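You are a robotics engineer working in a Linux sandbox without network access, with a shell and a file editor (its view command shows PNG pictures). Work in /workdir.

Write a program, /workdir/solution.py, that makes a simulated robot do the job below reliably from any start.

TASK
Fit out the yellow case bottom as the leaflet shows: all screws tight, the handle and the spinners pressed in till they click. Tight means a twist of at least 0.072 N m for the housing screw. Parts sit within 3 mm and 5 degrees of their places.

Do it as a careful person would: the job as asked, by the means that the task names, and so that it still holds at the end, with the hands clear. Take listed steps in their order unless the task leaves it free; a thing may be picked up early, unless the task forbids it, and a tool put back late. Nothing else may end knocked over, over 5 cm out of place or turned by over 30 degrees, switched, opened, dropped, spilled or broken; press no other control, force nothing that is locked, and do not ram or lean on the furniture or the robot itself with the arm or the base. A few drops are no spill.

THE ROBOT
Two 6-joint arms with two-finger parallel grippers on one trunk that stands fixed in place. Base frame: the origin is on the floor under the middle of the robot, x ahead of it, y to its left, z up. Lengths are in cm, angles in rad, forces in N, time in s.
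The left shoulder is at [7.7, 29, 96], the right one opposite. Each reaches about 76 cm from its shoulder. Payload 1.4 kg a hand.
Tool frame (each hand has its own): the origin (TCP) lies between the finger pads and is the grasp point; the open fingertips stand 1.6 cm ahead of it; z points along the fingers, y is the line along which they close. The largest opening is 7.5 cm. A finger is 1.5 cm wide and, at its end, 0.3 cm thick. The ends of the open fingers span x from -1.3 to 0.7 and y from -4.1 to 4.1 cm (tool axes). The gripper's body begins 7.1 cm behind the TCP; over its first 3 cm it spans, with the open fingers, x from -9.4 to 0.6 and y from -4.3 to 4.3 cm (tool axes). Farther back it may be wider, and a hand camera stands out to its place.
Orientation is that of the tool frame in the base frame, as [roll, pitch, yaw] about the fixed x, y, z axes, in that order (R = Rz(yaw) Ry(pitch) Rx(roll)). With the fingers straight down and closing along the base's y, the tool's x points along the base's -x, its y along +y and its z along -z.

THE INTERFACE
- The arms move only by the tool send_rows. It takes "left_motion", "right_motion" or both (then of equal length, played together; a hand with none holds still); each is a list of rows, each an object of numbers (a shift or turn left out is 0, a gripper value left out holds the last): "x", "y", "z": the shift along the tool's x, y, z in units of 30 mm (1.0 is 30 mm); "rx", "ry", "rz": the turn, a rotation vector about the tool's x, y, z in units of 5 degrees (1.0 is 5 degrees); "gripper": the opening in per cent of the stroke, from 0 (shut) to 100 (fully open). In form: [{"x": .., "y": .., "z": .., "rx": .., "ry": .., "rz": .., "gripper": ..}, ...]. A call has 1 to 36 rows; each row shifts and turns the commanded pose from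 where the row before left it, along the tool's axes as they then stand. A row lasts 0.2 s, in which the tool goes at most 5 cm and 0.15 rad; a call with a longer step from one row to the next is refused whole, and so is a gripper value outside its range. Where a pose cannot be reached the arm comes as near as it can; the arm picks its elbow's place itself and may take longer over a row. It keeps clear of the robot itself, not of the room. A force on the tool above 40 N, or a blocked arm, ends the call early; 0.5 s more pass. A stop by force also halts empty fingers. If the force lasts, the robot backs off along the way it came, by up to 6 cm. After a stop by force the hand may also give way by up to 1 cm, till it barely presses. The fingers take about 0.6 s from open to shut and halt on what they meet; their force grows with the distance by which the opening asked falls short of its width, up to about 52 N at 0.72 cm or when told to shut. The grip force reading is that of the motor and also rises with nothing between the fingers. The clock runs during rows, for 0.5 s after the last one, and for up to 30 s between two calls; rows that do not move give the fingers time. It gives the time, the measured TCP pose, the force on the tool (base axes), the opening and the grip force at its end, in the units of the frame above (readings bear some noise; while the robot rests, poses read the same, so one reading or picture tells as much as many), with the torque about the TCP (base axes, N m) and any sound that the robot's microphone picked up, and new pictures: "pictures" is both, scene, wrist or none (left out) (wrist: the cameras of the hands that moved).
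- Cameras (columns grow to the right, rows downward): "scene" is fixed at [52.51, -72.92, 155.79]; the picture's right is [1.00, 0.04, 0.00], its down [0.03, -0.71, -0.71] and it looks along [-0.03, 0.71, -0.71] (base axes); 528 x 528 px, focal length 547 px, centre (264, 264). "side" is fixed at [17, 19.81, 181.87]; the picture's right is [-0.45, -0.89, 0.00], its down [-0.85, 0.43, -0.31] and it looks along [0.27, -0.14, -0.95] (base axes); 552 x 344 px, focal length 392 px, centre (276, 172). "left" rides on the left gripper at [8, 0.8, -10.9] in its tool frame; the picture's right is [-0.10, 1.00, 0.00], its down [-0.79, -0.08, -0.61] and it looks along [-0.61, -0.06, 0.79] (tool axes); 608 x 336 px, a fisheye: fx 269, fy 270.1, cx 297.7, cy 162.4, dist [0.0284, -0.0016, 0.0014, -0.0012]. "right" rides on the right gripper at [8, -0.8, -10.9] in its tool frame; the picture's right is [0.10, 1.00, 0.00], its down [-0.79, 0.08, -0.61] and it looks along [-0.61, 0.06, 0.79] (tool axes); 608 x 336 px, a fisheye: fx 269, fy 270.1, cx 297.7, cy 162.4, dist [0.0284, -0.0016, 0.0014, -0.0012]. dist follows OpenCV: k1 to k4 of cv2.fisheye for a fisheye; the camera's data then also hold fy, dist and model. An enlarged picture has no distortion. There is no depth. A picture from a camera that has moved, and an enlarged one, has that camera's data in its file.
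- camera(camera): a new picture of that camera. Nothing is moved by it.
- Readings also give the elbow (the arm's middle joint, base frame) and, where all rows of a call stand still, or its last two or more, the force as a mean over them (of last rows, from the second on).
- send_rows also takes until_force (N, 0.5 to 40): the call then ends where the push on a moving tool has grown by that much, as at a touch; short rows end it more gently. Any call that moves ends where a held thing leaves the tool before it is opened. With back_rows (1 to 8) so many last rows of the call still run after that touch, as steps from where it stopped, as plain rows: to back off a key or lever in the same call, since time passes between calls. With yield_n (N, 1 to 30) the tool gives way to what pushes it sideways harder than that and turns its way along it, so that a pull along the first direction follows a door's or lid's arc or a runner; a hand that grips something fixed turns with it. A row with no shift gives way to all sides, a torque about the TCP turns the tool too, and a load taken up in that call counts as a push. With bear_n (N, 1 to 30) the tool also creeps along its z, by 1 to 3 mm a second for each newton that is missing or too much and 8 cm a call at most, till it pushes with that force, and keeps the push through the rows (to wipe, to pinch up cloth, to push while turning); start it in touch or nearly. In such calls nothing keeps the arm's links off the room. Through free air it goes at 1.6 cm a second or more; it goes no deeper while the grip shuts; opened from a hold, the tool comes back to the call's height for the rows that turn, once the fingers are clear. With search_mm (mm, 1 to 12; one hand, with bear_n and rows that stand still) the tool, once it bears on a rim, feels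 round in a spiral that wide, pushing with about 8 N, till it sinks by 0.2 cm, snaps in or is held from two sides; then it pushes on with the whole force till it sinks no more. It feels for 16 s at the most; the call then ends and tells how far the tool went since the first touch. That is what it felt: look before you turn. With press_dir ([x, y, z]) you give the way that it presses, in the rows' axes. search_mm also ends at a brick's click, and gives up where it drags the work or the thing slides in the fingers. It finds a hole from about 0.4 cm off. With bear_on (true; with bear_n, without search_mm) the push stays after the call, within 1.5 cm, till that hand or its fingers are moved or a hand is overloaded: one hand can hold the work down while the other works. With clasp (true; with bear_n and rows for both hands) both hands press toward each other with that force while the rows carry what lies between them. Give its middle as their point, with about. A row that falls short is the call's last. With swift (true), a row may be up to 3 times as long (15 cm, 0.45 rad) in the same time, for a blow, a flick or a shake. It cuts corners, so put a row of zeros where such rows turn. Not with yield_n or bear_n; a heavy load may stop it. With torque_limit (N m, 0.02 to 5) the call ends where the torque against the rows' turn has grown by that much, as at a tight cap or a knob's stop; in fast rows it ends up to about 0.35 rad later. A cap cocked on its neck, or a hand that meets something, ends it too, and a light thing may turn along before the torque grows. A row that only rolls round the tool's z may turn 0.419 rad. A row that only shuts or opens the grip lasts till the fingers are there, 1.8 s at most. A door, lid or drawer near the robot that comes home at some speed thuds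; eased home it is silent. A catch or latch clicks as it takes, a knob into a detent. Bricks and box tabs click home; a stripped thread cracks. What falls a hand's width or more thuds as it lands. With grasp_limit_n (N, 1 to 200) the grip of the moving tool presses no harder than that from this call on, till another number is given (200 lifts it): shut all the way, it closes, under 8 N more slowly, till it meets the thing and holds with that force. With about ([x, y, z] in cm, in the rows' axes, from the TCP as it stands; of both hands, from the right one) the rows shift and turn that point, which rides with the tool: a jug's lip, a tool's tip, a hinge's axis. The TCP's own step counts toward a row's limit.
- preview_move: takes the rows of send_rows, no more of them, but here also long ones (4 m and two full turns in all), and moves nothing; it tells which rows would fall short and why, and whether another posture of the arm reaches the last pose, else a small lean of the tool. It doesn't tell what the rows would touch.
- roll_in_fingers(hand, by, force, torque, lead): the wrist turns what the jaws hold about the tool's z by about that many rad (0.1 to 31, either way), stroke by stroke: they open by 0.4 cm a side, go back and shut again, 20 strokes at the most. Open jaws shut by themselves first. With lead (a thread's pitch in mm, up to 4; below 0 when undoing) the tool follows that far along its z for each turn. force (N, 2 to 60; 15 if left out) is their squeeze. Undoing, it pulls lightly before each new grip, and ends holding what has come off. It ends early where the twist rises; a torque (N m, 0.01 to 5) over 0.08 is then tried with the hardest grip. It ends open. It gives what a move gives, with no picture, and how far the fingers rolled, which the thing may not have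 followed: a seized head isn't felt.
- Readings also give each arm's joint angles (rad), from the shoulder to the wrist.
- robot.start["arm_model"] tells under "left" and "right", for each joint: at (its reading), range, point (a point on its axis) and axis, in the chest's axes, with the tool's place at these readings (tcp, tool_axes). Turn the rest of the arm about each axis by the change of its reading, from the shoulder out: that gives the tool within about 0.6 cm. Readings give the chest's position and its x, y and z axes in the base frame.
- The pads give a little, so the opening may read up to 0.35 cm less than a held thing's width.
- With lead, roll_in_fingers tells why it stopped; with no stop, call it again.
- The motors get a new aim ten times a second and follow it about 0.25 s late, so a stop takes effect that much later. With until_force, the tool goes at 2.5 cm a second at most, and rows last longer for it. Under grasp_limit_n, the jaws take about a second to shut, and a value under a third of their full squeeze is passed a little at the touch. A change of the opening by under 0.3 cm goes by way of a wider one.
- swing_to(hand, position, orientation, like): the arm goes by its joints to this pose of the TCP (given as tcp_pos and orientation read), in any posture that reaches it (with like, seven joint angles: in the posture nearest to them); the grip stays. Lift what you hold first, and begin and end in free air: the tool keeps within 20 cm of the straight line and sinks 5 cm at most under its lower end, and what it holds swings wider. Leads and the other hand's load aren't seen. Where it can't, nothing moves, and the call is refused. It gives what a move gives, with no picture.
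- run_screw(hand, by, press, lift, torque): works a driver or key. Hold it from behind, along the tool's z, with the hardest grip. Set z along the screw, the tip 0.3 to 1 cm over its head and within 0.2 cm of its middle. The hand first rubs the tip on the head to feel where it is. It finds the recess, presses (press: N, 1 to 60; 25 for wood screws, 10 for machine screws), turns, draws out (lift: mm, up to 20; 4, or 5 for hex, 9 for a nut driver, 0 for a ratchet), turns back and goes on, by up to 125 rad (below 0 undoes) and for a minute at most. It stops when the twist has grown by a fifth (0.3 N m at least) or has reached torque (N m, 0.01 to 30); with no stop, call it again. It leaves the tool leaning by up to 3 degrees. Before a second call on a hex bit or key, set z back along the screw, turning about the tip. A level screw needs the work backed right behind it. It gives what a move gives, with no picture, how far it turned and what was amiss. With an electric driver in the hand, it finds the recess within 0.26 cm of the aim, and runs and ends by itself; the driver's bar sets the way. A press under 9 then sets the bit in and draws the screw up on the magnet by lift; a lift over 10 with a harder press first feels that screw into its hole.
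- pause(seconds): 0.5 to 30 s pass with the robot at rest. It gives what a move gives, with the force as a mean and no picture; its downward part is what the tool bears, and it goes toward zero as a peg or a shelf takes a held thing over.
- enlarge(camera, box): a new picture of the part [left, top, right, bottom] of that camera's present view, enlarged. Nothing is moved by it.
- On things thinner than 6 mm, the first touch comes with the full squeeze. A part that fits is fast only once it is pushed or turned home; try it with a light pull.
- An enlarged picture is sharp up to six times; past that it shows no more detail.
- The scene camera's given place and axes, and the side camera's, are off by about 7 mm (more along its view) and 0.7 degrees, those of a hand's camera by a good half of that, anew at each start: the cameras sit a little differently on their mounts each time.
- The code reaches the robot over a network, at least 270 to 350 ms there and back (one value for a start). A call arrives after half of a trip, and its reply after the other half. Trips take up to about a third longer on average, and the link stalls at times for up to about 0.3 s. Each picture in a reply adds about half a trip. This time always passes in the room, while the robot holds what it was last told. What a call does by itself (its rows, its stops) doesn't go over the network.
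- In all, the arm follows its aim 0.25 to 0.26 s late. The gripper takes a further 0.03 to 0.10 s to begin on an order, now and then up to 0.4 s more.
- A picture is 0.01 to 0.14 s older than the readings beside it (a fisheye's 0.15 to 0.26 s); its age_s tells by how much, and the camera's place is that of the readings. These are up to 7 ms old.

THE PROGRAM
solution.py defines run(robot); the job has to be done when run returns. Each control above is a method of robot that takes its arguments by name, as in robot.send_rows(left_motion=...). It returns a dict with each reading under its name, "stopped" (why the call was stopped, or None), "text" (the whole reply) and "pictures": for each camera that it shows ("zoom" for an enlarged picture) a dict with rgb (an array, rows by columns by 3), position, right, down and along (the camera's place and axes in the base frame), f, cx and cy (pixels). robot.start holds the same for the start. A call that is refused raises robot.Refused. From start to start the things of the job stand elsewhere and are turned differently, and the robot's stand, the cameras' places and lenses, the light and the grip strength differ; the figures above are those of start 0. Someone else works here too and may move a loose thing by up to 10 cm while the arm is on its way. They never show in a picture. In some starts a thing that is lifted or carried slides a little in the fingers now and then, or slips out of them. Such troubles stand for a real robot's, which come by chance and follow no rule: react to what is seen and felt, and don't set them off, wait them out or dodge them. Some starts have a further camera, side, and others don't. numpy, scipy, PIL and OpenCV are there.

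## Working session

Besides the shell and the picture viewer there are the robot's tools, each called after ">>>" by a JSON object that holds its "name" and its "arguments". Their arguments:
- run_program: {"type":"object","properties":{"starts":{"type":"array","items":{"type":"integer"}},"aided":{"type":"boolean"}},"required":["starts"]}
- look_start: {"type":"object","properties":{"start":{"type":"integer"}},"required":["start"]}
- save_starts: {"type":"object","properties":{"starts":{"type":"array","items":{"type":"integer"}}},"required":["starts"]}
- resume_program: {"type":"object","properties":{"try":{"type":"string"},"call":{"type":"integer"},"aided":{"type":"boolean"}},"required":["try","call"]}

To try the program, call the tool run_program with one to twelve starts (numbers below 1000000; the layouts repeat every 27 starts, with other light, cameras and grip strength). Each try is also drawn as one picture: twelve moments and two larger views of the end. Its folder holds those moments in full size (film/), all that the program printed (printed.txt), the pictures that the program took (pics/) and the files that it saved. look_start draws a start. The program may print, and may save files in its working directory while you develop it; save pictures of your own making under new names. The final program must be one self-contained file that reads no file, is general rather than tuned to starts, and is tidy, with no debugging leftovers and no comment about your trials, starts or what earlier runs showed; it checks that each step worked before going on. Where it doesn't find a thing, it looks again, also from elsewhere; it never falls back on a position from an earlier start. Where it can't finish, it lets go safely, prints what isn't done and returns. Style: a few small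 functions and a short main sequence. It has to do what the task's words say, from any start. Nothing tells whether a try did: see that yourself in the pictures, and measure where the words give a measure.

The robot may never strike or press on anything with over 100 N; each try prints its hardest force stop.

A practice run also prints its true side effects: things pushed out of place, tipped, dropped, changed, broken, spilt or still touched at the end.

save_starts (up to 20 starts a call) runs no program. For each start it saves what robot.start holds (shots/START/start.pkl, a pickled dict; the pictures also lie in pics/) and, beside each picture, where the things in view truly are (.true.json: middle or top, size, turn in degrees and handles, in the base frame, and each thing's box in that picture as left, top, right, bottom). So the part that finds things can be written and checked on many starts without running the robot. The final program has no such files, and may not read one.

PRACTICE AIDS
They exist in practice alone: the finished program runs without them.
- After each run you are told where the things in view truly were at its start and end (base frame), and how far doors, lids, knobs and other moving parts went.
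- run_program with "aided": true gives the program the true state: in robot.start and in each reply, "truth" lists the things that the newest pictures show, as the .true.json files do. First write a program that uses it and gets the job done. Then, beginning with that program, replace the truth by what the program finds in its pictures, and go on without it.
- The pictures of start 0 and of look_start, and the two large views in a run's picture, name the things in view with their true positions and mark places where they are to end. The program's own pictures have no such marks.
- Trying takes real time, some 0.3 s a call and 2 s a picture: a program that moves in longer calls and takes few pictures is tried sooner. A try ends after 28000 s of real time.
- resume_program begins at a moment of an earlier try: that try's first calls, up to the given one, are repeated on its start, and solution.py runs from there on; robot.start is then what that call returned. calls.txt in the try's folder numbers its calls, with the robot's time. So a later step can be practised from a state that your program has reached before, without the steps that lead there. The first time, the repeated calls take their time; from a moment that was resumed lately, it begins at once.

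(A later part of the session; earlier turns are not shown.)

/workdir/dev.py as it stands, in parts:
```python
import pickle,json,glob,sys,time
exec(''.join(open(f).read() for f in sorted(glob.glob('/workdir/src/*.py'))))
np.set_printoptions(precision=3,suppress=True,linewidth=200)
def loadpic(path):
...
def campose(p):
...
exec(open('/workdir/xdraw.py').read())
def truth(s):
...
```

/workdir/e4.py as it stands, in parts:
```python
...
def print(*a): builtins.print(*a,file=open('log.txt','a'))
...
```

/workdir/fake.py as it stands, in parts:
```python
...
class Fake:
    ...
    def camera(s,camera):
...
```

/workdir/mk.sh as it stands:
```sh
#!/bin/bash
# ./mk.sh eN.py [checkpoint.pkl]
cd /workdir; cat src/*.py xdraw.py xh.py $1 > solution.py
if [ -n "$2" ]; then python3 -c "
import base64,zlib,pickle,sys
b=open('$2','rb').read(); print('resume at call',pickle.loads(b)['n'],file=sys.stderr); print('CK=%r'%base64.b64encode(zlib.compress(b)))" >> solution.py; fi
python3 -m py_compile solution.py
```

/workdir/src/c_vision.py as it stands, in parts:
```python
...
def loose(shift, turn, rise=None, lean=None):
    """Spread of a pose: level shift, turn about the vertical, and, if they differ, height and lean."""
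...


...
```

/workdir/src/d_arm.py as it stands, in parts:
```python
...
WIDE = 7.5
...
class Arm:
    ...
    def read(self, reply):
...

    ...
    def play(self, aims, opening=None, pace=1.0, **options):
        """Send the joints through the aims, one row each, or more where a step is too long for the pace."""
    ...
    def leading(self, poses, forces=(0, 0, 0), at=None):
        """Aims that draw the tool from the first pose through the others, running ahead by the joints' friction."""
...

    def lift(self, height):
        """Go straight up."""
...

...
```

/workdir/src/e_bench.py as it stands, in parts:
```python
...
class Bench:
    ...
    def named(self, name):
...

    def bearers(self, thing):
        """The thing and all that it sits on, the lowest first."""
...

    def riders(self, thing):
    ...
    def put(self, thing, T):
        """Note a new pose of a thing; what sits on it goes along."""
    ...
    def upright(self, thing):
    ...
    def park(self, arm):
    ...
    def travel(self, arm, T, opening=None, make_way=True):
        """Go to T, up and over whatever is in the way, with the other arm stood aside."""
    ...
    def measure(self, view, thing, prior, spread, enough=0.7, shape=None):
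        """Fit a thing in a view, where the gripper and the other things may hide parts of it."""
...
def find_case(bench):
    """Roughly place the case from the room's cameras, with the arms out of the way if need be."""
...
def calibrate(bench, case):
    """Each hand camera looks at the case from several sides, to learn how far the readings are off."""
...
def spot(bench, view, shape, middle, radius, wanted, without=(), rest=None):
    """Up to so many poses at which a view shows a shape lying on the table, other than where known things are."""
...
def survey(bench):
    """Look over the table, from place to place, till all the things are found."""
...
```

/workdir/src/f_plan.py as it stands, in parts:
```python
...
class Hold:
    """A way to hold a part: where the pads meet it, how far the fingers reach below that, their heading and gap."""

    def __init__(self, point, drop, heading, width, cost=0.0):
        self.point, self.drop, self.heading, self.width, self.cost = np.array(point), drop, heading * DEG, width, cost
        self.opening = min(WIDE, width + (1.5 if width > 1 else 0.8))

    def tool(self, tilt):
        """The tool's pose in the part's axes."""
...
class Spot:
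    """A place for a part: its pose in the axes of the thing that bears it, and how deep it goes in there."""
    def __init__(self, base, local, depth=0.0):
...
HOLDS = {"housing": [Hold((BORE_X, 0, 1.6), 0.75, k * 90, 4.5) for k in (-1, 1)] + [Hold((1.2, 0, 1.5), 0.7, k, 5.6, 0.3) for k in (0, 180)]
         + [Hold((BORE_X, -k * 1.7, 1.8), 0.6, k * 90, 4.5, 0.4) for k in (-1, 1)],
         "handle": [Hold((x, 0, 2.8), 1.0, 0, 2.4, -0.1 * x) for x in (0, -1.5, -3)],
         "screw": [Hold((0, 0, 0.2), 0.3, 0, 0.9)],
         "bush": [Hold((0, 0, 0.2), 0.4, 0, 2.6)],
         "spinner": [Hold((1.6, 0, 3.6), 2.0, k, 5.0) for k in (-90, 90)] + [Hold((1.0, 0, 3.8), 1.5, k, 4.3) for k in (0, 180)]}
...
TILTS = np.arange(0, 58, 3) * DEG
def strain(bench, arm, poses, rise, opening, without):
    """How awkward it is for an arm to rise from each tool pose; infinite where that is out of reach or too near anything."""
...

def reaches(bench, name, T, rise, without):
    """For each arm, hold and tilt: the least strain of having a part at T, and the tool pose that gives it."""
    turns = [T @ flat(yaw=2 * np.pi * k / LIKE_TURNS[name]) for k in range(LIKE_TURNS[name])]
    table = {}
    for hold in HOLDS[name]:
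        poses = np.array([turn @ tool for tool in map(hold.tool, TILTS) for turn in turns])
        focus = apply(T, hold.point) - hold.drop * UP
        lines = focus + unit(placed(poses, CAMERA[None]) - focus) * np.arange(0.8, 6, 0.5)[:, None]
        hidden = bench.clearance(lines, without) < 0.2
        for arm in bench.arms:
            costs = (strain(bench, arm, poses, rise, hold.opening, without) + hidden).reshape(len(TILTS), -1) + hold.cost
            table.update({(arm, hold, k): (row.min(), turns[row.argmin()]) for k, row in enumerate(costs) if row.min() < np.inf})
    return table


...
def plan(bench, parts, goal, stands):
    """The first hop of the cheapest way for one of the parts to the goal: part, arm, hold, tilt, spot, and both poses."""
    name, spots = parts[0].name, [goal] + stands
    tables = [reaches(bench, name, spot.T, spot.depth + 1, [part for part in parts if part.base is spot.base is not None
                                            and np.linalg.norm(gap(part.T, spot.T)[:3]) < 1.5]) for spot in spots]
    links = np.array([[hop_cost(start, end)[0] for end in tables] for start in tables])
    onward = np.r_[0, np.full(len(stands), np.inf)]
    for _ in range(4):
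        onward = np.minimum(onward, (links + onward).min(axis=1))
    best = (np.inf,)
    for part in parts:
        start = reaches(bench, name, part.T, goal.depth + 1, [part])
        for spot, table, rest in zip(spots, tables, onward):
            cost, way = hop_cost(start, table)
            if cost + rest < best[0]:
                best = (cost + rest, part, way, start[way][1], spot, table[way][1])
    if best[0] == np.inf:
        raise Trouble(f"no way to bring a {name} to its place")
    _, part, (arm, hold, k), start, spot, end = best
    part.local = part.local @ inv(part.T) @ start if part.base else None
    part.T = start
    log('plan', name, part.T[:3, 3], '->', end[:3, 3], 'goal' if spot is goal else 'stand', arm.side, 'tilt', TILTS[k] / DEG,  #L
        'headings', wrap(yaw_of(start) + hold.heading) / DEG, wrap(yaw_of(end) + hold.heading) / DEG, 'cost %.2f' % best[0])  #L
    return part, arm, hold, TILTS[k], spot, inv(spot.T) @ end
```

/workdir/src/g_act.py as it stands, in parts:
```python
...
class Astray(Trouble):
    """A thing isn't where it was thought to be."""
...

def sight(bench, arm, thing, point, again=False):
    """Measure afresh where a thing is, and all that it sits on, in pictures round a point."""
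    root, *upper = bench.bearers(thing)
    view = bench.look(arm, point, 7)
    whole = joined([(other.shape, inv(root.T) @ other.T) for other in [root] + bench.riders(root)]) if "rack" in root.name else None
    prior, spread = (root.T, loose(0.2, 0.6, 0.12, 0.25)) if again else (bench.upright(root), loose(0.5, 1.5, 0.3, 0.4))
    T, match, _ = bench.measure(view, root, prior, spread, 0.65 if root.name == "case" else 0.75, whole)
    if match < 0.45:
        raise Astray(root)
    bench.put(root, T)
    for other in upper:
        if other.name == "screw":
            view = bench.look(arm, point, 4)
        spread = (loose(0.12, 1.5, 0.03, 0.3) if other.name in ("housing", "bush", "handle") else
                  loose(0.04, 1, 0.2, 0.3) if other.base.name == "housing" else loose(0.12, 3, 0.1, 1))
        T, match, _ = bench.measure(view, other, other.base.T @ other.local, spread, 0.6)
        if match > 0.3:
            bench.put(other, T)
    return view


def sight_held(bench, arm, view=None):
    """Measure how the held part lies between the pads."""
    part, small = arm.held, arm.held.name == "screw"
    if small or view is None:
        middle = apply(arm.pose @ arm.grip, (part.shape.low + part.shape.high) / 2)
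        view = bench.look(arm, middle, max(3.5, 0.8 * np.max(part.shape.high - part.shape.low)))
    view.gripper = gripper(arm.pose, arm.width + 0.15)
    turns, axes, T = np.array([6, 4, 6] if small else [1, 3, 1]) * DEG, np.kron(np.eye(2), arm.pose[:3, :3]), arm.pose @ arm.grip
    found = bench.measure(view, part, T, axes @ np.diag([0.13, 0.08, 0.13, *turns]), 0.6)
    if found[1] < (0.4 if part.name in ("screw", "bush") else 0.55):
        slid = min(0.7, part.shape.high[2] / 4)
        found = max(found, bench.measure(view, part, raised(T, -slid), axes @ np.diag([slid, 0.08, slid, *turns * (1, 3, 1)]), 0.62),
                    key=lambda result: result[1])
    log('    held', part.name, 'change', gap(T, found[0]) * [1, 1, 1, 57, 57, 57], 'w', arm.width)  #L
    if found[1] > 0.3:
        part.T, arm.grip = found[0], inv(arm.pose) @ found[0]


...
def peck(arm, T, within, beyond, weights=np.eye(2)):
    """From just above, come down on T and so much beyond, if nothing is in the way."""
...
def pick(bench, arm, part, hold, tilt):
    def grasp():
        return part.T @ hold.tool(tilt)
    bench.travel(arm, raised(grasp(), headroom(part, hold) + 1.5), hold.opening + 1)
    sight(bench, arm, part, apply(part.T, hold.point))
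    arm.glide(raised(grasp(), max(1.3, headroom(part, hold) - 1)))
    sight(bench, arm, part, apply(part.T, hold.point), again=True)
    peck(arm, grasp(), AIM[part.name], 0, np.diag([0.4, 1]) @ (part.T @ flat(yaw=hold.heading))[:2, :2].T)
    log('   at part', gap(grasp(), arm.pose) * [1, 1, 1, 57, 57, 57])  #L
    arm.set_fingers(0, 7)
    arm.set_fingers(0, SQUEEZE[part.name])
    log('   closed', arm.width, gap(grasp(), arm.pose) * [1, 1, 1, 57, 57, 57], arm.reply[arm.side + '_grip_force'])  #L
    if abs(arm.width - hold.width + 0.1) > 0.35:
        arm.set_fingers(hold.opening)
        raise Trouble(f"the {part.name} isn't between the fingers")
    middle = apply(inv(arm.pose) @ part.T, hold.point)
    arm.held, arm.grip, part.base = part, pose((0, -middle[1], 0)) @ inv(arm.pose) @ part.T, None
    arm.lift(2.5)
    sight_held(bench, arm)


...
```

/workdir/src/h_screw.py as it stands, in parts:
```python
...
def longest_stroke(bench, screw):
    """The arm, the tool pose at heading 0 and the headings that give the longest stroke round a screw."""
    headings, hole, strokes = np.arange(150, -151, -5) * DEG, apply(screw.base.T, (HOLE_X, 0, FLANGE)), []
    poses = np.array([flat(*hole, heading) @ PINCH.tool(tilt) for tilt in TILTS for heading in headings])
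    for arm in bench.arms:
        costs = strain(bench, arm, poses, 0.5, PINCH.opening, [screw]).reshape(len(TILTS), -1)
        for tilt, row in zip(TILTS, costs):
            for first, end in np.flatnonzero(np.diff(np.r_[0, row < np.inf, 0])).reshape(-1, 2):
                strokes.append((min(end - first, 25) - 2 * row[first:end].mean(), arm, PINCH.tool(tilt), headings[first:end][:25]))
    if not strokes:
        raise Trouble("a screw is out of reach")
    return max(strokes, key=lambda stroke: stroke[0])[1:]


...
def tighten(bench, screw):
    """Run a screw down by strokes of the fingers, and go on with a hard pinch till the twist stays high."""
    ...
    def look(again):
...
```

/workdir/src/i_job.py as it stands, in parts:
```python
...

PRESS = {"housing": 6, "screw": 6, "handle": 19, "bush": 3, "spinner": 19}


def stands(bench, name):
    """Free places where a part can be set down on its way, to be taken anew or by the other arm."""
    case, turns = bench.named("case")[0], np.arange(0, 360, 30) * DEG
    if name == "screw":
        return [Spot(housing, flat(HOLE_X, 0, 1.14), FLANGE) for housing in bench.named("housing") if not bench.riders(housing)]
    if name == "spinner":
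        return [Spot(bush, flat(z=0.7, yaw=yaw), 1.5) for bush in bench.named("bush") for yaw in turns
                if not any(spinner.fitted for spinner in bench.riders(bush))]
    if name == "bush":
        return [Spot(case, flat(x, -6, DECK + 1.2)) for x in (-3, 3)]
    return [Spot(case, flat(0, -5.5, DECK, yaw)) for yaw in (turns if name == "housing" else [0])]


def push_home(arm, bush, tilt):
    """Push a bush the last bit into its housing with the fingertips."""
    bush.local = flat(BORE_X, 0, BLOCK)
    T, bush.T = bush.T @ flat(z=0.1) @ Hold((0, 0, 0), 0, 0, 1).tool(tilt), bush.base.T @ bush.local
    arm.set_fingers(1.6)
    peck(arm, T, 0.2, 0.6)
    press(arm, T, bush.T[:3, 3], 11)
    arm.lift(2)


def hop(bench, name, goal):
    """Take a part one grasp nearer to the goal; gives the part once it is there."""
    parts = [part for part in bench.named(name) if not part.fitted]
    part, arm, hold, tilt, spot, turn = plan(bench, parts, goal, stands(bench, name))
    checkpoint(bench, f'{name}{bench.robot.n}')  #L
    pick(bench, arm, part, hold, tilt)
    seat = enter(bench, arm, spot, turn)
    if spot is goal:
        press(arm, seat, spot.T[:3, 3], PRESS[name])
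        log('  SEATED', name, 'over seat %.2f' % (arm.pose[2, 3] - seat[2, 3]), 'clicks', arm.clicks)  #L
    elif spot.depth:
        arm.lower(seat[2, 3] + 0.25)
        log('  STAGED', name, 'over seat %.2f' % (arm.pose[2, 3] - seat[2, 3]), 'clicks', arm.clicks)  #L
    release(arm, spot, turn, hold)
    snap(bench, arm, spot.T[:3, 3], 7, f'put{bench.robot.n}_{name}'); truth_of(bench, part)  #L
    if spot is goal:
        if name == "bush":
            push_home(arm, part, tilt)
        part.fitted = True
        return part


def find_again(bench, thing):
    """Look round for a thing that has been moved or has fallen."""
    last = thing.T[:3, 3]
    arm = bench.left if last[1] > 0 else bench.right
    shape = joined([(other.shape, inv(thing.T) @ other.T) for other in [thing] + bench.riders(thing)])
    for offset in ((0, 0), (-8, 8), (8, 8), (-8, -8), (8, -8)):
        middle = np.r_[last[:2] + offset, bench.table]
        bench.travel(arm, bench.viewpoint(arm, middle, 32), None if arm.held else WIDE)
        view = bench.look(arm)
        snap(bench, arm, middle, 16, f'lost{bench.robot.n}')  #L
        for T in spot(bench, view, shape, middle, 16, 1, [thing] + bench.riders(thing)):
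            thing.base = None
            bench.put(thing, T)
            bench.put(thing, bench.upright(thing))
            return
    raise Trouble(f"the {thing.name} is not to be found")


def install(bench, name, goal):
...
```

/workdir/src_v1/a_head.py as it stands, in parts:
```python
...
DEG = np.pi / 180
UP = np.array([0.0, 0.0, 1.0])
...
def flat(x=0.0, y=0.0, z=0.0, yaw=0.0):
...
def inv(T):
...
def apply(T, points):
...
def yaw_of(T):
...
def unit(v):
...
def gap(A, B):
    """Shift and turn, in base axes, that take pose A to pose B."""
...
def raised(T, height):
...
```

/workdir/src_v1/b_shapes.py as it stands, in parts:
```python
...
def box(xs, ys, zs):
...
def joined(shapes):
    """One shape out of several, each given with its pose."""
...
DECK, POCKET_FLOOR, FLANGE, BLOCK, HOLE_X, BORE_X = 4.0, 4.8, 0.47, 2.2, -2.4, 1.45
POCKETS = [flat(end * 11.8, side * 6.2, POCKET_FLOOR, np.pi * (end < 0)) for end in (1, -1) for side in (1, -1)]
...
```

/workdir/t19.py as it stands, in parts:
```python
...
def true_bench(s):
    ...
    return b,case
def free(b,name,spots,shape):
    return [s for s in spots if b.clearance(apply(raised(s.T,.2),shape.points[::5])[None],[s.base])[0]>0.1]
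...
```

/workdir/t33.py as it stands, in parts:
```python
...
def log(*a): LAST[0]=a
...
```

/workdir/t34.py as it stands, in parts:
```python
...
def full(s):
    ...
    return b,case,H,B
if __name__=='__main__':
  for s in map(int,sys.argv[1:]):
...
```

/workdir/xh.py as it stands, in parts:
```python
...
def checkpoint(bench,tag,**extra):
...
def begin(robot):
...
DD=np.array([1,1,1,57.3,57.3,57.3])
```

```bash
cd /workdir && python3 - <<'E'
s=open('src/g_act.py').read()
old=s[s.index('def sight(bench'):s.index('def sight_held')]
new='''def slack(thing, again):
    """How far a thing may be from where it is expected, once what it sits on has been measured."""
    if thing.base is None:
        return loose(0.2, 0.6, 0.12, 0.25) if again else loose(0.5, 1.5 if thing.name == "case" else 3, 0.3, 0.4)
    if thing.name == "screw" and thing.base.name == "housing":
        return loose(0.04, 1, 0.2, 0.3 if thing.fitted else 3)
    if thing.fitted:
        return loose(0.12, 1.5, 0.03, 0.3)
    return loose(0.3, 3, 0.03, 0.3) if thing.base.name == "case" else loose(0.12, 3, 0.1, 1 + (thing.name == "spinner"))


def sight(bench, arm, thing, point, again=False):
    """Measure afresh where a thing is, and all that it sits on, in pictures round a point."""
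    root, *upper = bench.bearers(thing)
    view = bench.look(arm, point, 7)
    whole = joined([(other.shape, inv(root.T) @ other.T) for other in [root] + bench.riders(root)]) if "rack" in root.name else None
    T, match, _ = bench.measure(view, root, root.T if again else bench.upright(root), slack(root, again), 0.65 if root.name == "case" else 0.75, whole)
    if match < 0.45:
        raise Astray(root)
    bench.put(root, T)
    for other in upper:
        if other.name == "screw":
            view = bench.look(arm, point, 4)
        T, match, _ = bench.measure(view, other, other.base.T @ other.local, slack(other, again), 0.6)
        if match > (0.45 if other.name == "housing" else 0.25):
            bench.put(other, T)
        elif not other.fitted:
            raise Astray(other)
    return view


'''
s=s.replace(old,new)
s=s.replace("abs(arm.width - hold.width + 0.1) > 0.35","not -0.45 < arm.width - hold.width < (0.7 if hold.askew else 0.25)")
open('src/g_act.py','w').write(s)

s=open('src/f_plan.py').read()
s=s.replace('''    def __init__(self, point, drop, heading, width, cost=0.0):
        self.point, self.drop, self.heading, self.width, self.cost = np.array(point), drop, heading * DEG, width, cost
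        self.opening = min(WIDE, width + (1.5 if width > 1 else 0.8))
''','''    def __init__(self, point, drop, heading, width, cost=0.0):
        self.point, self.drop, self.heading, self.width, self.cost = np.array(point), drop, heading * DEG, width, cost
        self.askew = heading % 90 != 0
        self.opening = min(WIDE, width + (1.5 if width > 1 else 0.8) + self.askew)
''')
s=s.replace('''         + [Hold((BORE_X, -k * 1.7, 1.8), 0.6, k * 90, 4.5, 0.4) for k in (-1, 1)],''','''         + [Hold((BORE_X, -k * 1.7, 1.8), 0.6, k * 90, 4.5, 0.4) for k in (-1, 1)]
         + [Hold((BORE_X, 0, 1.6), 0.75, k * 90 + off, 4.5 if k % 2 else 5.6, 1.2) for k in range(4) for off in (-20, 20)],''')
s=s.replace('''def reaches(bench, name, T, rise, without):
    """For each arm, hold and tilt: the least strain of having a part at T, and the tool pose that gives it."""''','''def reaches(bench, name, T, rise, without, exactly=False):
    """For each arm, hold and tilt: the least strain of having a part at T, and the like pose of the part that gives it."""''')
s=s.replace("    for hold in HOLDS[name]:\n","    for hold in [hold for hold in HOLDS[name] if not (exactly and hold.askew)]:\n")
old=s[s.index("    tables = [reaches"):s.index("    links =")]
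new='''    tables = [reaches(bench, name, spot.T, goal.depth + 1, [part for part in parts if part.base is spot.base is not None
                                                            and np.linalg.norm(gap(part.T, spot.T)[:3]) < 1.5], spot is goal) for spot in spots]
'''
s=s.replace(old,new)
open('src/f_plan.py','w').write(s)

s=open('src/h_screw.py').read()
s=s.replace("min(end - first, 25) - 2 * row[first:end].mean()","np.log(min(end - first, 25)) - row[first:end].mean()")
open('src/h_screw.py','w').write(s)

s=open('src/i_job.py').read()
s=s.replace('''        for T in spot(bench, view, shape, middle, 16, 1, [thing] + bench.riders(thing)):
            thing.base = None
            bench.put(thing, T)
            bench.put(thing, bench.upright(thing))
            return
''','''        for base, height in ((None, 0), (case, DECK))[:1 if thing is case else 2]:
            for T in spot(bench, view, shape, middle, 16, 1, [thing] + bench.riders(thing) + [case] * bool(base), flat(z=bench.table + height)):
                bench.put(thing, T)
                bench.put(thing, raised(bench.upright(thing), height))
                thing.base, thing.local = base, inv(case.T) @ thing.T
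                return
''').replace("    last = thing.T[:3, 3]\n","    last, case = thing.T[:3, 3], bench.named(\"case\")[0]\n")
s=s.replace('''    return [Spot(case, flat(0, -5.5, DECK, yaw)) for yaw in (turns if name == "housing" else [0])]''','''    return [Spot(case, flat(0, y, DECK, yaw)) for y in (-5.5, 0) for yaw in turns] if name == "housing" else [Spot(case, flat(0, -5.5, DECK))]''').replace("for y in (-5.5, 0) for yaw","for y in (-5.5,) for yaw")
s+='''

def fit_out(bench):
    case = find_case(bench)
    calibrate(bench, case)
    survey(bench)
    housings = [install(bench, "housing", Spot(case, POCKETS[k], 0.4)) for k in (2, 3, 0, 1)]
    for housing in housings:
        screw = install(bench, "screw", Spot(housing, flat(HOLE_X, 0, 1.14), FLANGE))
        checkpoint(bench, f'tighten{bench.robot.n}')  #L
        tighten(bench, screw)
    install(bench, "handle", Spot(case, flat(z=DECK), 0.9))
    bushes = [install(bench, "bush", Spot(housing, flat(BORE_X, 0, BLOCK + 0.3), 0.9)) for housing in housings]
    for bush in bushes:
        install(bench, "spinner", Spot(bush, flat(z=0.4), 1.8))
    for arm in bench.arms:
        bench.park(arm)
'''
open('src/i_job.py','w').write(s)
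E
export OMP_NUM_THREADS=1; (python3 t33.py 2 7 9 14 > /tmp/a.txt 2>&1 &  python3 t33.py 8 3 15 16 > /tmp/b.txt 2>&1; wait); cat /tmp/a.txt /tmp/b.txt
```

```text
START 2
['l t30 q1.82/0.95 c1.88', 'l t12 q1.40/1.26 c2.39', 'l* t30 q1.06/1.32 c4.15', 'r t36 q1.28/0.96 c2.26'] TROUBLE no way to bring a housing to its place
 time 20
START 7
 H l t33 q1.87/0.99 c1.95 | l t12 q1.20/1.19 c2.47 | l* t30 q1.04/1.38 c4.16 | r t36 q1.18/1.00 c2.27 | l* t54 q0.61/1.91 c12.75 | r* t33 q1.19/1.01 c4.46 | l t36 q1.27/0.98 c2.35
 S l t39 q0.88/1.17 c2.59 [l t39 30..-10 q0.71-1.17] | r t39 q2.54/0.86 c2.44 [l t18 10..-110 q1.09-1.38] | r t36 q2.52/0.85 c2.31 [l t51 -10..-65 q0.63-0.99] | r t21 q2.24/1.29 c1.52 [r t18 135..15 q0.67-1.18]
 G l t51 q1.81/0.72 c4.59
 B l t45 q0.86/1.40 c3.33 | r* t27 q2.02/1.19 c3.29 | l t24 q1.23/1.60 c1.63 | r t33 q2.15/0.93 c2.33 | r t24 q1.94/1.51 c1.55
 P r* t18 q0.96/1.13 c4.49 | l t36 q1.08/0.99 c2.33 | r* t24 q0.98/1.23 c4.35 | l t33 q1.05/1.19 c2.22 | r t39 q1.27/1.04 c2.49 | r t36 q1.03/1.71 c2.08
 time 52
START 9
 H l t39 q2.22/0.89 c2.38 | l t24 q1.32/1.34 c1.63 | l* t30 q1.83/0.96 c3.62 | r t27 q1.47/1.22 c1.74 | l* t33 q1.18/1.10 c3.56 | r t18 q1.35/1.74 c1.54
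 S r t39 q2.49/0.87 c2.45 [r t42 65..-5 q0.63-1.02] | r t24 q2.42/1.20 c1.59 [l t18 10..-110 q0.66-1.01] | r t27 q2.43/1.14 c1.69 [r t21 55..-20 q0.67-0.87] | r t15 q2.14/1.60 c1.41 [r t6 125..5 q1.35-1.50]
 G r t30 q1.16/1.00 c2.06
 B r t45 q2.23/0.88 c3.25 | r t24 q1.84/0.95 c1.83 | r t24 q1.74/1.09 c1.83 | r t24 q1.65/1.87 c1.71
['r* t39 q1.70/0.95 c5.46'] TROUBLE no way to bring a spinner to its place
 time 38
START 14
 H l t27 q1.59/1.06 c1.75 | l t9 q1.03/1.38 c2.47 | l* t33 q0.96/1.36 c4.17 | r t33 q1.42/0.96 c2.07 | l* t42 q0.80/1.41 c6.00 | r t33 q0.91/1.80 c2.11
 S l t30 q1.28/1.08 c1.92 [l t36 40..-5 q0.71-1.28] | l t30 q0.98/1.83 c1.89 [l t6 20..-100 q1.14-1.24] | r t36 q2.60/1.00 c2.14 [r t42 10..-25 q0.74-1.22] | r t18 q2.33/1.32 c1.49 [r t18 135..15 q0.91-1.32]
 G l t36 q1.96/0.89 c2.45
 B l t42 q0.81/1.55 c3.11 | r t36 q2.32/0.92 c2.49 | r t33 q2.22/0.96 c2.30 | r t24 q1.93/1.57 c1.55
 P r* t24 q1.26/1.34 c4.21 | l t39 q0.98/1.38 c2.39 | r* t27 q1.11/1.41 c4.20 | l t39 q0.98/2.01 c2.30 | r t36 q1.28/0.99 c2.38 | r t36 q0.98/1.80 c2.11
 time 44
START 8
 H l t33 q2.12/0.97 c1.96 | l t12 q1.64/1.16 c2.50 | l* t27 q1.41/1.07 c3.97 | r t36 q1.38/1.02 c2.17 | l* t54 q0.74/2.01 c9.95 | l* t33 q1.45/0.90 c4.49 | r t36 q0.88/1.81 c2.29
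 S l t42 q0.87/1.22 c2.82 [l t42 30..-5 q0.70-1.21] | r t36 q2.55/1.01 c2.09 [l t18 15..-105 q1.06-1.31] | r t36 q2.56/0.91 c2.22 [r t42 5..-25 q0.69-1.14] | r t21 q2.25/1.35 c1.50 [r t18 130..10 q0.81-1.25]
 G r t48 q0.85/0.76 c4.74
 B l t45 q0.84/1.36 c3.47 | r t39 q2.22/0.84 c2.82 | r t36 q2.14/1.04 c2.42 | r t24 q2.03/1.52 c1.96
 P r* t24 q1.51/1.31 c4.37 | l t42 q1.00/1.20 c2.65 | r* t27 q1.27/1.38 c4.30 | l t42 q1.00/1.92 c2.51 | r t39 q1.51/1.05 c2.44 | r t36 q1.01/1.76 c2.10
 time 49
START 3
 H l t27 q1.67/1.06 c1.73 | l t15 q1.37/1.46 c2.28 | l* t30 q1.21/1.25 c4.04 | r t36 q1.48/0.99 c2.16 | l* t51 q0.72/1.97 c7.36 | r t21 q0.80/0.89 c3.27
 S l t36 q0.97/1.28 c2.26 [l t36 40..0 q0.73-1.27] | r t33 q2.52/1.03 c1.93 [l t6 20..-100 q1.13-1.23] | r t36 q2.59/0.90 c2.24 [r t42 15..-20 q0.73-1.15] | r t21 q2.31/1.36 c1.50 [r t18 135..15 q0.80-1.26]
 G l t36 q1.96/0.89 c2.44
 B l t45 q0.88/1.63 c3.49 | r t36 q2.20/0.90 c2.52 | r t36 q2.15/0.99 c2.44 | r t24 q1.92/1.51 c1.66
 P r* t42 q1.92/0.88 c5.03 | l t27 q1.15/0.99 c2.32 | r* t39 q1.39/1.02 c4.17 | l t18 q1.46/1.44 c1.66 | r t39 q1.43/1.00 c2.49 | r t36 q0.88/1.76 c2.27
 time 45
START 15
 H l t30 q1.97/1.00 c1.83 | l t39 q0.86/1.99 c2.41 | l* t27 q1.78/1.17 c3.60 | r t30 q1.40/1.06 c1.89 | l t42 q1.63/0.80 c2.88
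 S l t33 q1.61/1.02 c2.00 [l t39 30..-10 q0.76-1.25] | l t27 q1.19/1.67 c1.70 [l t6 15..-105 q1.00-1.13] | r t30 q2.60/0.95 c1.92 [r t39 5..-35 q0.71-1.28] | r t18 q2.33/1.45 c1.45 [r t6 135..15 q1.04-1.24]
 G l t42 q1.92/0.81 c3.11
 B r* t21 q1.98/1.33 c3.77 | l t33 q1.43/1.12 c2.24 | r t36 q2.22/0.97 c2.43 | r t30 q2.03/1.06 c2.19 | r t24 q1.70/1.69 c1.72
 P r* t18 q1.05/1.36 c4.36 | l t39 q0.97/1.24 c2.45 | r* t18 q1.05/1.41 c4.32 | l t39 q1.05/1.46 c2.40 | r t33 q1.10/1.09 c2.22 | r t33 q1.08/1.84 c1.96
 time 42
START 16
 H l t30 q1.91/1.12 c1.77 | l t6 q1.34/1.32 c2.42 | l* t27 q1.26/1.32 c3.74 | r t33 q1.36/1.07 c2.01 | l t54 q0.71/1.28 c6.05
 S l t39 q0.92/1.35 c2.47 [l t36 40..-10 q0.62-1.26] | r t33 q2.55/0.95 c2.00 [l t6 15..-105 q1.14-1.26] | r t33 q2.56/0.97 c2.00 [r t36 10..-20 q0.75-1.09] | r t18 q2.26/1.36 c1.47 [r t18 135..15 q0.97-1.36]
 G l t36 q1.89/0.84 c2.59
 B r* t24 q2.04/1.32 c3.68 | l t24 q1.28/0.84 c2.11 | r t39 q2.34/0.92 c2.67 | r t33 q2.21/1.09 c2.19 | r t24 q1.99/1.63 c1.48
 P r* t18 q1.00/1.28 c4.20 | l t36 q1.05/1.24 c2.19 | r* t21 q1.00/1.37 c4.16 | l t33 q0.99/1.47 c2.15 | r t36 q1.17/1.10 c2.31 | r t33 q1.00/1.78 c1.96
 time 41
```

```bash
cd /workdir && cat > t35.py <<'E'
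_t=open('t19.py').read(); exec(_t[:_t.index("def free")])
b,case=true_bench(2); H=b.named('housing'); base=b.left.chain.points[0][:2]
for s in range(17):
    bb,_=true_bench(s); print(s,[np.round(h.T[:2,3],0).tolist() for h in bb.named('housing')], np.round(max(np.linalg.norm(h.T[:2,3]-base) for h in bb.named('housing')),1))
h=H[0]; b.things=[h]; b.arms=[b.left]
def table():
  for d in (66,68,70,72,74):
    out=[]
    for a in range(0,181,15):
        h.T=flat(base[0]+d,base[1],74,a*DEG); tb=reaches(b,'housing',h.T,1.4,[h]); best=min(tb.items(),key=lambda kv:kv[1][0]) if tb else None
        out.append('%4.1f/%2.0f%s'%(best[1][0],TILTS[best[0][2]]/DEG,'s' if best[0][1].askew else ' ') if tb else '  --    ')
    print(d,' '.join(out))
table()
HOLDS['housing']=[Hold((BORE_X, 0, 1.6), 0.75, k * 90, 4.5) for k in (-1, 1)] + [Hold((1.2, 0, 1.5), 0.7, k, 5.6, 0.3) for k in (0, 180)]+[
  Hold((BORE_X,0,1.8)-(1.7 if off==0 else 1.0)*np.array([np.cos(k*np.pi/2),np.sin(k*np.pi/2),0]),.6,k*90+off,4.5 if k%2 else 5.6,.4 if off==0 else 1.2) for k in range(4) for off in(-20,0,20)]
table()
E
python3 t35.py
```

```text
0 [[51.0, 29.0], [49.0, 40.0], [61.0, 26.0], [66.0, 38.0]] 60.9
1 [[50.0, 28.0], [53.0, 40.0], [59.0, 25.0], [72.0, 34.0]] 65.6
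2 [[51.0, 29.0], [52.0, 39.0], [64.0, 31.0], [75.0, 35.0]] 69.6
3 [[52.0, 30.0], [53.0, 40.0], [62.0, 29.0], [75.0, 30.0]] 68.8
4 [[50.0, 31.0], [54.0, 42.0], [60.0, 27.0], [69.0, 37.0]] 63.0
5 [[48.0, 26.0], [52.0, 37.0], [61.0, 27.0], [72.0, 30.0]] 66.3
6 [[54.0, 28.0], [49.0, 40.0], [63.0, 27.0], [62.0, 39.0]] 57.1
7 [[54.0, 28.0], [52.0, 40.0], [64.0, 31.0], [77.0, 34.0]] 70.7
8 [[46.0, 24.0], [48.0, 36.0], [58.0, 30.0], [76.0, 29.0]] 70.2
9 [[51.0, 17.0], [49.0, 27.0], [62.0, 15.0], [58.0, 29.0]] 58.0
10 [[48.0, 29.0], [53.0, 40.0], [59.0, 28.0], [75.0, 29.0]] 69.0
11 [[52.0, 31.0], [51.0, 42.0], [63.0, 26.0], [67.0, 37.0]] 61.5
12 [[50.0, 30.0], [54.0, 42.0], [72.0, 29.0], [71.0, 39.0]] 65.5
13 [[55.0, 28.0], [49.0, 38.0], [67.0, 29.0], [68.0, 38.0]] 62.8
14 [[55.0, 27.0], [53.0, 42.0], [65.0, 30.0], [68.0, 42.0]] 63.6
15 [[50.0, 28.0], [48.0, 41.0], [61.0, 27.0], [69.0, 41.0]] 63.6
16 [[52.0, 26.0], [49.0, 37.0], [60.0, 30.0], [69.0, 41.0]] 64.1
66  1.7/48   1.9/51   2.7/51   3.0/51s  2.0/51   1.4/48   1.2/45   1.2/45   1.5/48   2.4/51   1.7/48   1.4/45   1.3/45 
68  2.7/51   3.0/54   3.7/54s   --      2.8/54   1.9/48   1.7/48   1.7/48   2.0/51   3.0/51s  2.6/48s  1.8/48   1.7/48 
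70   --       --       --       --       --      2.6/54   2.1/51   2.2/51   3.0/54    --      3.4/51s  2.9/54   2.3/51 
72   --       --       --       --       --       --      3.5/54    --       --       --       --       --       --    
74   --       --       --       --       --       --       --       --       --       --       --       --       --    
66  1.6/45   1.7/48   2.0/51   2.8/51s  2.0/51   1.4/48   1.2/45   1.2/45   1.5/48   2.3/45s  1.5/45   1.3/42   1.2/39 
68  2.0/51   2.1/51   3.0/51s  3.6/54s  2.8/54   1.9/48   1.7/48   1.7/48   2.0/51   2.8/51s  2.0/51   1.5/45   1.4/45 
70  2.7/54   3.6/54    --       --      4.1/54s  2.6/54   2.1/51   2.2/51   3.0/51s  3.6/54s  2.8/54   1.9/51   1.7/48 
72   --       --       --       --       --       --      3.5/54    --       --       --      4.0/54s  2.7/54   2.3/51 
74   --       --       --       --       --       --       --       --       --       --       --       --       --    
```

```bash
cd /workdir && python3 - <<'E'
s=open('src/f_plan.py').read()
s=s.replace("        self.askew = heading % 90 != 0\n","").replace(" + self.askew)",")")
s=s.replace('''
         + [Hold((BORE_X, 0, 1.6), 0.75, k * 90 + off, 4.5 if k % 2 else 5.6, 1.2) for k in range(4) for off in (-20, 20)],''',',')
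s=s.replace("rise, without, exactly=False):","rise, without):").replace("[hold for hold in HOLDS[name] if not (exactly and hold.askew)]","HOLDS[name]").replace(", spot is goal) for spot in spots]",") for spot in spots]")
open('src/f_plan.py','w').write(s)
s=open('src/g_act.py').read()
s=s.replace("not -0.45 < arm.width - hold.width < (0.7 if hold.askew else 0.25)","abs(arm.width - hold.width + 0.1) > 0.35")
open('src/g_act.py','w').write(s)
s=open('src/i_job.py').read()
s=s.replace('''def hop(bench''','''def draw_nearer(bench, arm, housing):
    """Drag a housing that lies far out toward the arm, with the fingertips pressed on it."""
    inward = unit((arm.chain.points[0] - housing.T[:3, 3]) * (1, 1, 0))
    points = np.vstack([box((-2.7, -1.9), (-1.8, 0, 1.8), (FLANGE,)), box((1.0, 1.9), (-1.2, 1.2), (BLOCK,))])
    tools = [flat(yaw=np.arctan2(-inward[1], -inward[0])) @ FINGERTIPS.tool(tilt) for tilt in TILTS]
    poses = np.array([flat(*point) @ tool for point in apply(housing.T, points) for tool in tools])
    touch = inv(housing.T) @ poses[strain(bench, arm, raised(poses, 0.2), 0, 0.6, []).argmin()]
    bench.travel(arm, raised(housing.T @ touch, 4), 0.6)
    sight(bench, arm, housing, housing.T[:3, 3])
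    peck(arm, housing.T @ touch, 0.25, 0.5)
    log('draw nearer', housing.T[:3, 3], touch[:3, 3], gap(housing.T @ touch, arm.pose) * DD, 'q2', arm.q[2])  #L
    poses = np.array([flat(*inward * way) @ arm.pose for way in np.linspace(0, 8, 17)])
    arm.play(arm.leading(poses, -6 * UP))
    log('   drawn', gap(poses[-1], arm.pose) * DD, arm.force)  #L
    arm.lift(3)
    bench.put(housing, flat(*inward * 8) @ housing.T)
    find_again(bench, housing)


def hop(bench''')
s=s.replace("bush.T @ flat(z=0.1) @ Hold((0, 0, 0), 0, 0, 1).tool(tilt)","bush.T @ flat(z=0.1) @ FINGERTIPS.tool(tilt)")
s=s.replace('"spinner": 19}\n','"spinner": 19}\nFINGERTIPS = Hold((0, 0, 0), 0, 0, 0)\n')
s=s.replace('''    part, arm, hold, tilt, spot, turn = plan(''','''    distance, part, arm = min(((np.linalg.norm(part.T[:2, 3] - arm.chain.points[0][:2]), part, arm) for part in parts for arm in bench.arms),
                              key=lambda option: option[0])
    if name == "housing" and distance > 65:
        return draw_nearer(bench, arm, part)
    part, arm, hold, tilt, spot, turn = plan(''')
open('src/i_job.py','w').write(s)
E
cat > t35.py <<'E'
_t=open('t19.py').read(); exec(_t[:_t.index("def free")])
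b,case=true_bench(2); H=b.named('housing'); base=b.left.chain.points[0][:2]
h=H[0]; b.things=[h]; arm=b.left
for d in (66,68,70,72,74):
    out=[]
    for a in range(0,181,15):
        h.T=flat(base[0]+d,base[1],74,a*DEG)
        points = np.vstack([box((-2.7, -1.9), (-1.8, 0, 1.8), (FLANGE,)), box((1.0, 1.9), (-1.2, 1.2), (BLOCK,))])
        tools = [FINGERTIPS.tool(tilt) for tilt in TILTS]
        poses = np.array([flat(*point) @ tool for point in apply(h.T, points) for tool in tools])
        c=strain(b, arm, raised(poses, 0.2), 0, 0.6, []); k=c.argmin()
        out.append('%4.1f/%2.0f/%d'%(c[k],TILTS[k%len(TILTS)]/DEG,k//len(TILTS)))
    print(d,' '.join(out))
E
python3 t35.py
cat > t36.py <<'E'
_t=open('t34.py').read(); exec(_t[:_t.index("if __name__")])
b,case,H,B=full(9); goal=Spot(B[0],flat(z=.4),1.8)
for i in range(2):
    part,arm,hold,tilt,spot,turn=plan(b,b.named('spinner'),goal,stands(b,'spinner'))
    part.T,part.base=spot.T@turn,spot.base; part.local=spot.local@turn; print(spot.T[:3,3])
E
python3 t36.py 2>&1 | tail -5
```

```text
66  0.9/42/1  0.8/39/2  0.8/39/2  0.8/39/2  0.8/42/2  0.9/42/2  1.0/42/5  1.0/42/9  0.9/42/9  0.9/42/9  0.9/42/9  0.9/42/9  0.9/42/9
68  1.1/45/1  1.0/45/2  1.0/45/2  1.0/45/2  1.1/45/2  1.1/45/2  1.3/48/5  1.2/48/9  1.2/48/9  1.2/45/9  1.2/45/9  1.2/45/9  1.2/48/9
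70  1.5/48/1  1.4/48/2  1.3/48/2  1.3/48/2  1.4/48/2  1.6/48/2  1.7/51/5  1.6/51/9  1.5/51/9  1.5/51/9  1.5/51/9  1.5/51/9  1.6/51/9
72  2.4/51/1  2.0/51/2  1.9/51/2  1.9/51/2  2.1/51/2  2.7/57/7  2.5/57/7  2.3/57/9  2.2/54/9  2.0/54/9  2.0/54/9  2.1/54/9  2.2/57/8
74  inf/ 0/0  inf/ 0/0  inf/ 0/0  inf/ 0/0  inf/ 0/0  inf/ 0/0  inf/ 0/0  inf/ 0/0  inf/ 0/0  inf/ 0/0  inf/ 0/0  inf/ 0/0  inf/ 0/0
  File "/workdir/t36.py", line 4, in <module>
    part,arm,hold,tilt,spot,turn=plan(b,b.named('spinner'),goal,stands(b,'spinner'))
                                 ~~~~^^^^^^^^^^^^^^^^^^^^^^^^^^^^^^^^^^^^^^^^^^^^^^^
  File "<string>", line 977, in plan
Trouble: no way to bring a spinner to its place
```

```bash
cd /workdir && cat > t36.py <<'E'
_t=open('t34.py').read(); exec(_t[:_t.index("if __name__")])
b,case,H,B=full(9); goal=Spot(B[0],flat(z=.4),1.8)
for p in b.named('spinner'):
    tb=reaches(b,'spinner',p.T,2.8,[p]); print(p.T[:3,3],yaw_of(p.T)/DEG,sorted([(float(round(v[0],1)),k[0].side[0],round(k[1].heading/DEG),round(TILTS[k[2]]/DEG)) for k,v in tb.items()])[:8])
part,arm,hold,tilt,spot,turn=plan(b,b.named('spinner'),goal,stands(b,'spinner'))
print(spot.T[:3,3],yaw_of(spot.T)/DEG)
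for w in ([],[part]):
    tb=reaches(b,'spinner',spot.T,2.8,w); print(sorted([(float(round(v[0],1)),k[0].side[0],round(k[1].heading/DEG),round(TILTS[k[2]]/DEG)) for k,v in tb.items()]))
part.T,part.base=spot.T@turn,spot.base; part.local=spot.local@turn
tb=reaches(b,'spinner',goal.T,2.8,[]); print(sorted([(float(round(v[0],1)),k[0].side[0],round(k[1].heading/DEG),round(TILTS[k[2]]/DEG)) for k,v in tb.items()]))
E
python3 t36.py 2>&1 | tail -12
```

```text
[ 57.157 -34.747  76.25 ] -92.0 [(0.5, 'r', 90, 18), (0.5, 'r', 90, 21), (0.5, 'r', 90, 24), (0.5, 'r', 90, 27), (0.5, 'r', 90, 30), (0.5, 'r', 90, 33), (0.6, 'r', 90, 36), (0.6, 'r', 90, 39)]
[ 66.151 -35.061  76.25 ] -92.0 [(0.9, 'r', 90, 36), (0.9, 'r', 90, 39), (0.9, 'r', 90, 42), (1.0, 'r', 90, 45), (1.1, 'r', 90, 48), (1.2, 'r', 90, 33), (1.3, 'r', 90, 51), (1.6, 'r', 90, 54)]
[ 56.843 -43.741  76.25 ] -92.0 [(0.5, 'r', 90, 24), (0.5, 'r', 90, 27), (0.5, 'r', 90, 30), (0.5, 'r', 90, 33), (0.6, 'r', 90, 21), (0.6, 'r', 90, 36), (0.7, 'r', 90, 18), (0.7, 'r', 90, 39)]
[ 65.837 -44.055  76.25 ] -92.0 [(1.0, 'r', 90, 42), (1.1, 'r', 90, 39), (1.1, 'r', 90, 45), (1.2, 'r', 90, 48), (1.4, 'r', 90, 51), (1.6, 'r', 90, 54), (1.8, 'r', 90, 36), (2.0, 'r', 90, 57)]
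plan spinner [ 57. -35.  76.] -> [50.  4. 82.] stand right tilt 39 headings -2 85 cost 5.46
[49.578  4.24  81.7  ] -5.000000000000025
[(0.4, 'l', 0, 24), (0.4, 'l', 0, 27), (0.4, 'l', 0, 30), (0.4, 'l', 0, 33), (0.5, 'l', 0, 21), (0.5, 'l', 0, 36), (0.5, 'l', 0, 39), (0.6, 'l', 0, 18), (0.6, 'l', 0, 42), (0.7, 'r', 0, 39), (0.8, 'l', -90, 30), (0.8, 'l', -90, 33), (0.8, 'l', -90, 36), (0.8, 'l', -90, 39), (0.8, 'l', 0, 45), (0.8, 'r', 0, 36), (0.8, 'r', 0, 42), (0.9, 'l', -90, 27), (0.9, 'l', -90, 42), (0.9, 'l', 0, 48), (0.9, 'r', 0, 33), (0.9, 'r', 0, 45), (0.9, 'r', 90, 39), (0.9, 'r', 90, 42), (1.0, 'l', -90, 45), (1.0, 'r', 90, 45), (1.1, 'l', -90, 48), (1.1, 'l', 0, 51), (1.1, 'r', 0, 48), (1.1, 'r', 90, 36), (1.1, 'r', 90, 48), (1.2, 'r', 0, 51), (1.3, 'l', -90, 24), (1.3, 'l', -90, 51), (1.3, 'l', 0, 15), (1.3, 'r', 90, 51), (1.4, 'l', 0, 54), (1.5, 'r', 0, 54), (1.6, 'l', -90, 54), (1.6, 'r', 90, 54), (1.7, 'l', 0, 57), (1.7, 'r', 0, 30), (1.7, 'r', 0, 57), (1.9, 'l', -90, 57), (1.9, 'r', 90, 57)]
[(0.4, 'l', 0, 24), (0.4, 'l', 0, 27), (0.4, 'l', 0, 30), (0.4, 'l', 0, 33), (0.5, 'l', 0, 21), (0.5, 'l', 0, 36), (0.5, 'l', 0, 39), (0.6, 'l', 0, 18), (0.6, 'l', 0, 42), (0.7, 'r', 0, 39), (0.8, 'l', -90, 30), (0.8, 'l', -90, 33), (0.8, 'l', -90, 36), (0.8, 'l', -90, 39), (0.8, 'l', 0, 45), (0.8, 'r', 0, 36), (0.8, 'r', 0, 42), (0.9, 'l', -90, 27), (0.9, 'l', -90, 42), (0.9, 'l', 0, 48), (0.9, 'r', 0, 33), (0.9, 'r', 0, 45), (0.9, 'r', 90, 39), (0.9, 'r', 90, 42), (1.0, 'l', -90, 45), (1.0, 'r', 90, 45), (1.1, 'l', -90, 48), (1.1, 'l', 0, 51), (1.1, 'r', 0, 48), (1.1, 'r', 90, 36), (1.1, 'r', 90, 48), (1.2, 'r', 0, 51), (1.3, 'l', -90, 24), (1.3, 'l', -90, 51), (1.3, 'l', 0, 15), (1.3, 'r', 90, 51), (1.4, 'l', 0, 54), (1.5, 'r', 0, 54), (1.6, 'l', -90, 54), (1.6, 'r',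 90, 54), (1.7, 'l', 0, 57), (1.7, 'r', 0, 30), (1.7, 'r', 0, 57), (1.9, 'l', -90, 57), (1.9, 'r', 90, 57)]
[]
```

```bash
cd /workdir && python3 - <<'E'
s=open('src/f_plan.py').read()
old=s[s.index("    tables = [reaches"):s.index("    links =")]
s=s.replace(old,'''    parts = [part for part in parts if bench.bearers(part)[0].name == "case"][:1] or parts
    tables = [reaches(bench, name, spot.T, goal.depth + 1, parts if len(parts) == 1 else []) for spot in spots]
''')
open('src/f_plan.py','w').write(s)
s=open('src/i_job.py').read()
s=s.replace("[Spot(case, flat(0, y, DECK, yaw)) for y in (-5.5,) for yaw in turns] if name == \"housing\" else [Spot(case, flat(0, -5.5, DECK))]","[Spot(case, flat(0, -5.5, DECK, yaw)) for yaw in (turns if name == \"housing\" else [0])]")
open('src/i_job.py','w').write(s)
E
cat >> xh.py <<'E'
def truth_of(bench,part,wide=False):
    r=bench.robot.camera(camera='scene')
    for o in r.get('truth',[]):
        d=np.linalg.norm(np.array(o['centre'][:2])-part.T[:2,3])
        if 'case' in o['name'] or (o['name'].endswith(part.name) and (wide or d<5)): log('   TRUTH',o['name'],o['centre'],o['yaw'],o['tilt'],o['foot_top_z'])
E
cat > e20.py <<'E'
import traceback
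_find=find_again
def find_again(bench,thing):
    log('FIND',thing.name,thing.T[:3,3]); truth_of(bench,thing,True)
    try: _find(bench,thing); log('FOUND',thing.T[:3,3],yaw_of(thing.T)/DEG)
    except Trouble as e:
        log('NOT FOUND',e); truth_of(bench,thing,True)
        if thing.name not in PRESS: raise
        bench.things.remove(thing)
def attempt(bench,name,goal):
    if not [p for p in bench.named(name) if not p.fitted]: return None
    try: return install(bench,name,goal)
    except Exception as e:
        log('GAVE UP',name,traceback.format_exc()[-400:])
        if any(a.held for a in bench.arms): raise
def run(robot):
    bench=begin(robot)
    try:
        if not bench.things:
            case=find_case(bench); calibrate(bench,case); survey(bench); checkpoint(bench,'survey')
        case=bench.named('case')[0]
        on=lambda base,name:([t for t in bench.named(name) if t.base is base and t.fitted]+[None])[0]
        H=[([h for h in bench.named('housing') if h.fitted and np.allclose(h.local[:3,3],POCKETS[k][:3,3])]+[None])[0] or attempt(bench,'housing',Spot(case,POCKETS[k],.4)) for k in (2,3,0,1)]; H=[h for h in H if h]
        for h in H:
            s=on(h,'screw') or attempt(bench,'screw',Spot(h,flat(HOLE_X,0,1.14),FLANGE))
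            if s and not getattr(s,'tight',0):
                checkpoint(bench,f'tighten{bench.robot.n}')
                try: tighten(bench,s)
                except Trouble as e: log('GAVE UP tighten',e)
                s.tight=1; truth_of(bench,s)
        on(case,'handle') or attempt(bench,'handle',Spot(case,flat(z=DECK),.9))
        B=[on(h,'bush') or attempt(bench,'bush',Spot(h,flat(BORE_X,0,BLOCK+.3),.9)) for h in H]
        for b in B:
            if b and not on(b,'spinner'): attempt(bench,'spinner',Spot(b,flat(z=.4),1.8))
        for arm in bench.arms: bench.park(arm)
        log('DONE')
    except Exception:
        log('CRASH',traceback.format_exc()); checkpoint(bench,'crash')
E
./mk.sh e20.py; cat fake.py | head -60; python3 t33.py 9
```

```text
# kinematic stand-in for the robot, to catch slips in the code before a run
import pickle,sys
exec(open('/workdir/solution.py').read())
class Fake:
    class Refused(Exception): pass
    def __init__(s,n):
        s.start=pickle.load(open(f'/workdir/shots/{n}/start.pkl','rb')); s.r=dict(s.start); s.ch={h:Chain(s.start,h) for h in('left','right')}
        s.T={h:frame(Rotation.from_euler('xyz',s.r[h+'_orientation']).as_matrix(),s.r[h+'_tcp_pos']) for h in s.ch}
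    def out(s,h):
        q,e=s.ch[h].inverse(s.T[h]); j=np.zeros(7); j[s.ch[h].moving]=q[0]
        if e[0]>0.1: print('short',e)
        s.r.update({h+'_tcp_pos':s.T[h][:3,3].tolist(),h+'_orientation':Rotation.from_matrix(s.T[h][:3,:3]).as_euler('xyz').tolist(),h+'_joint angles':j.tolist(),'text':''}); return dict(s.r)
    def swing_to(s,hand,position,orientation,like): s.T[hand]=frame(Rotation.from_euler('xyz',orientation).as_matrix(),position); print('swing',hand,np.array(position)); return s.out(hand)
    def send_rows(s,**k):
        h='left' if 'left_motion' in k else 'right'; zs=[]
        for r in k[h+'_motion']:
            assert np.linalg.norm([r['x'],r['y'],r['z']])*3<5 and np.linalg.norm([r['rx'],r['ry'],r['rz']])*5*DEG<.15
            s.T[h]=s.T[h]@pose(3*np.array([r['x'],r['y'],r['z']]),5*DEG*np.array([r['rx'],r['ry'],r['rz']])); zs.append(s.T[h][2,3])
        print('rows',h,len(zs),s.T[h][:3,3],'z %.1f..%.1f'%(min(zs),max(zs)),'tilt %.0f'%(np.arccos(-s.T[h][2,2])/DEG)); return s.out(h)
    def camera(s,camera):
        p=dict(s.start['pictures'][camera]); T0=frame(Rotation.from_euler('xyz',s.start[camera+'_orientation']).as_matrix(),s.start[camera+'_tcp_pos']); C=s.T[camera]@inv(T0)@camera_pose(p)
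        p.update(position=C[:3,3],right=C[:3,0],down=C[:3,1],along=C[:3,2]); return {'pictures':{camera:p}}
    def enlarge(s,camera,box): return {'pictures':{'zoom':s.camera(camera)['pictures'][camera]}}
_bf=best_fit
def best_fit(views,shape,prior,spread,enough=0.7,tries=5):
    _best_fit(views,shape,prior,spread,0,0); return prior,0.9,loose(.02,.05)**2
_sf=Arm.set_fingers
def sf(self,o,f=200):
    _sf(self,o,f); self.robot.r.r[self.side+"_width"]=self.width=o or 4.5
Arm.set_fingers=sf
import sys as _s; _a=_s.argv; _s.argv=["x"]; _n=__name__; __name__="x"; _t=open("/workdir/t19.py").read(); exec(_t[_t.index("def true_bench"):_t.index("def free")]); _d=open("/workdir/dev.py").read(); exec("import glob,json\n"+_d[_d.index("def truth"):]); _s.argv=_a
def survey(b): b.things+=true_bench(int(sys.argv[1]))[0].things[1:]
os.chdir('/tmp'); run(Fake(int(sys.argv[1])))
START 9
 H l t39 q2.22/0.89 c2.38 | l t24 q1.32/1.34 c1.63 | l* t30 q1.83/0.96 c3.62 | r t27 q1.47/1.22 c1.74 | l* t33 q1.18/1.10 c3.56 | r t18 q1.35/1.74 c1.54
 S r t39 q2.49/0.87 c2.45 [r t42 65..-5 q0.63-1.02] | r t24 q2.42/1.20 c1.59 [l t18 10..-110 q0.66-1.01] | r t27 q2.43/1.14 c1.69 [r t21 55..-20 q0.67-0.87] | r t15 q2.14/1.60 c1.41 [r t6 125..5 q1.35-1.50]
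 G r t30 q1.16/1.00 c2.06
 B r t45 q2.23/0.88 c3.25 | r t24 q1.84/0.95 c1.83 | r t24 q1.74/1.09 c1.83 | r t24 q1.65/1.87 c1.71
 P r* t39 q1.70/0.95 c5.46 | l t42 q1.10/0.92 c2.90 | r t39 q0.81/1.04 c3.04 | r t36 q0.93/1.42 c2.37 | r t39 q0.87/2.13 c2.42
 time 28
```

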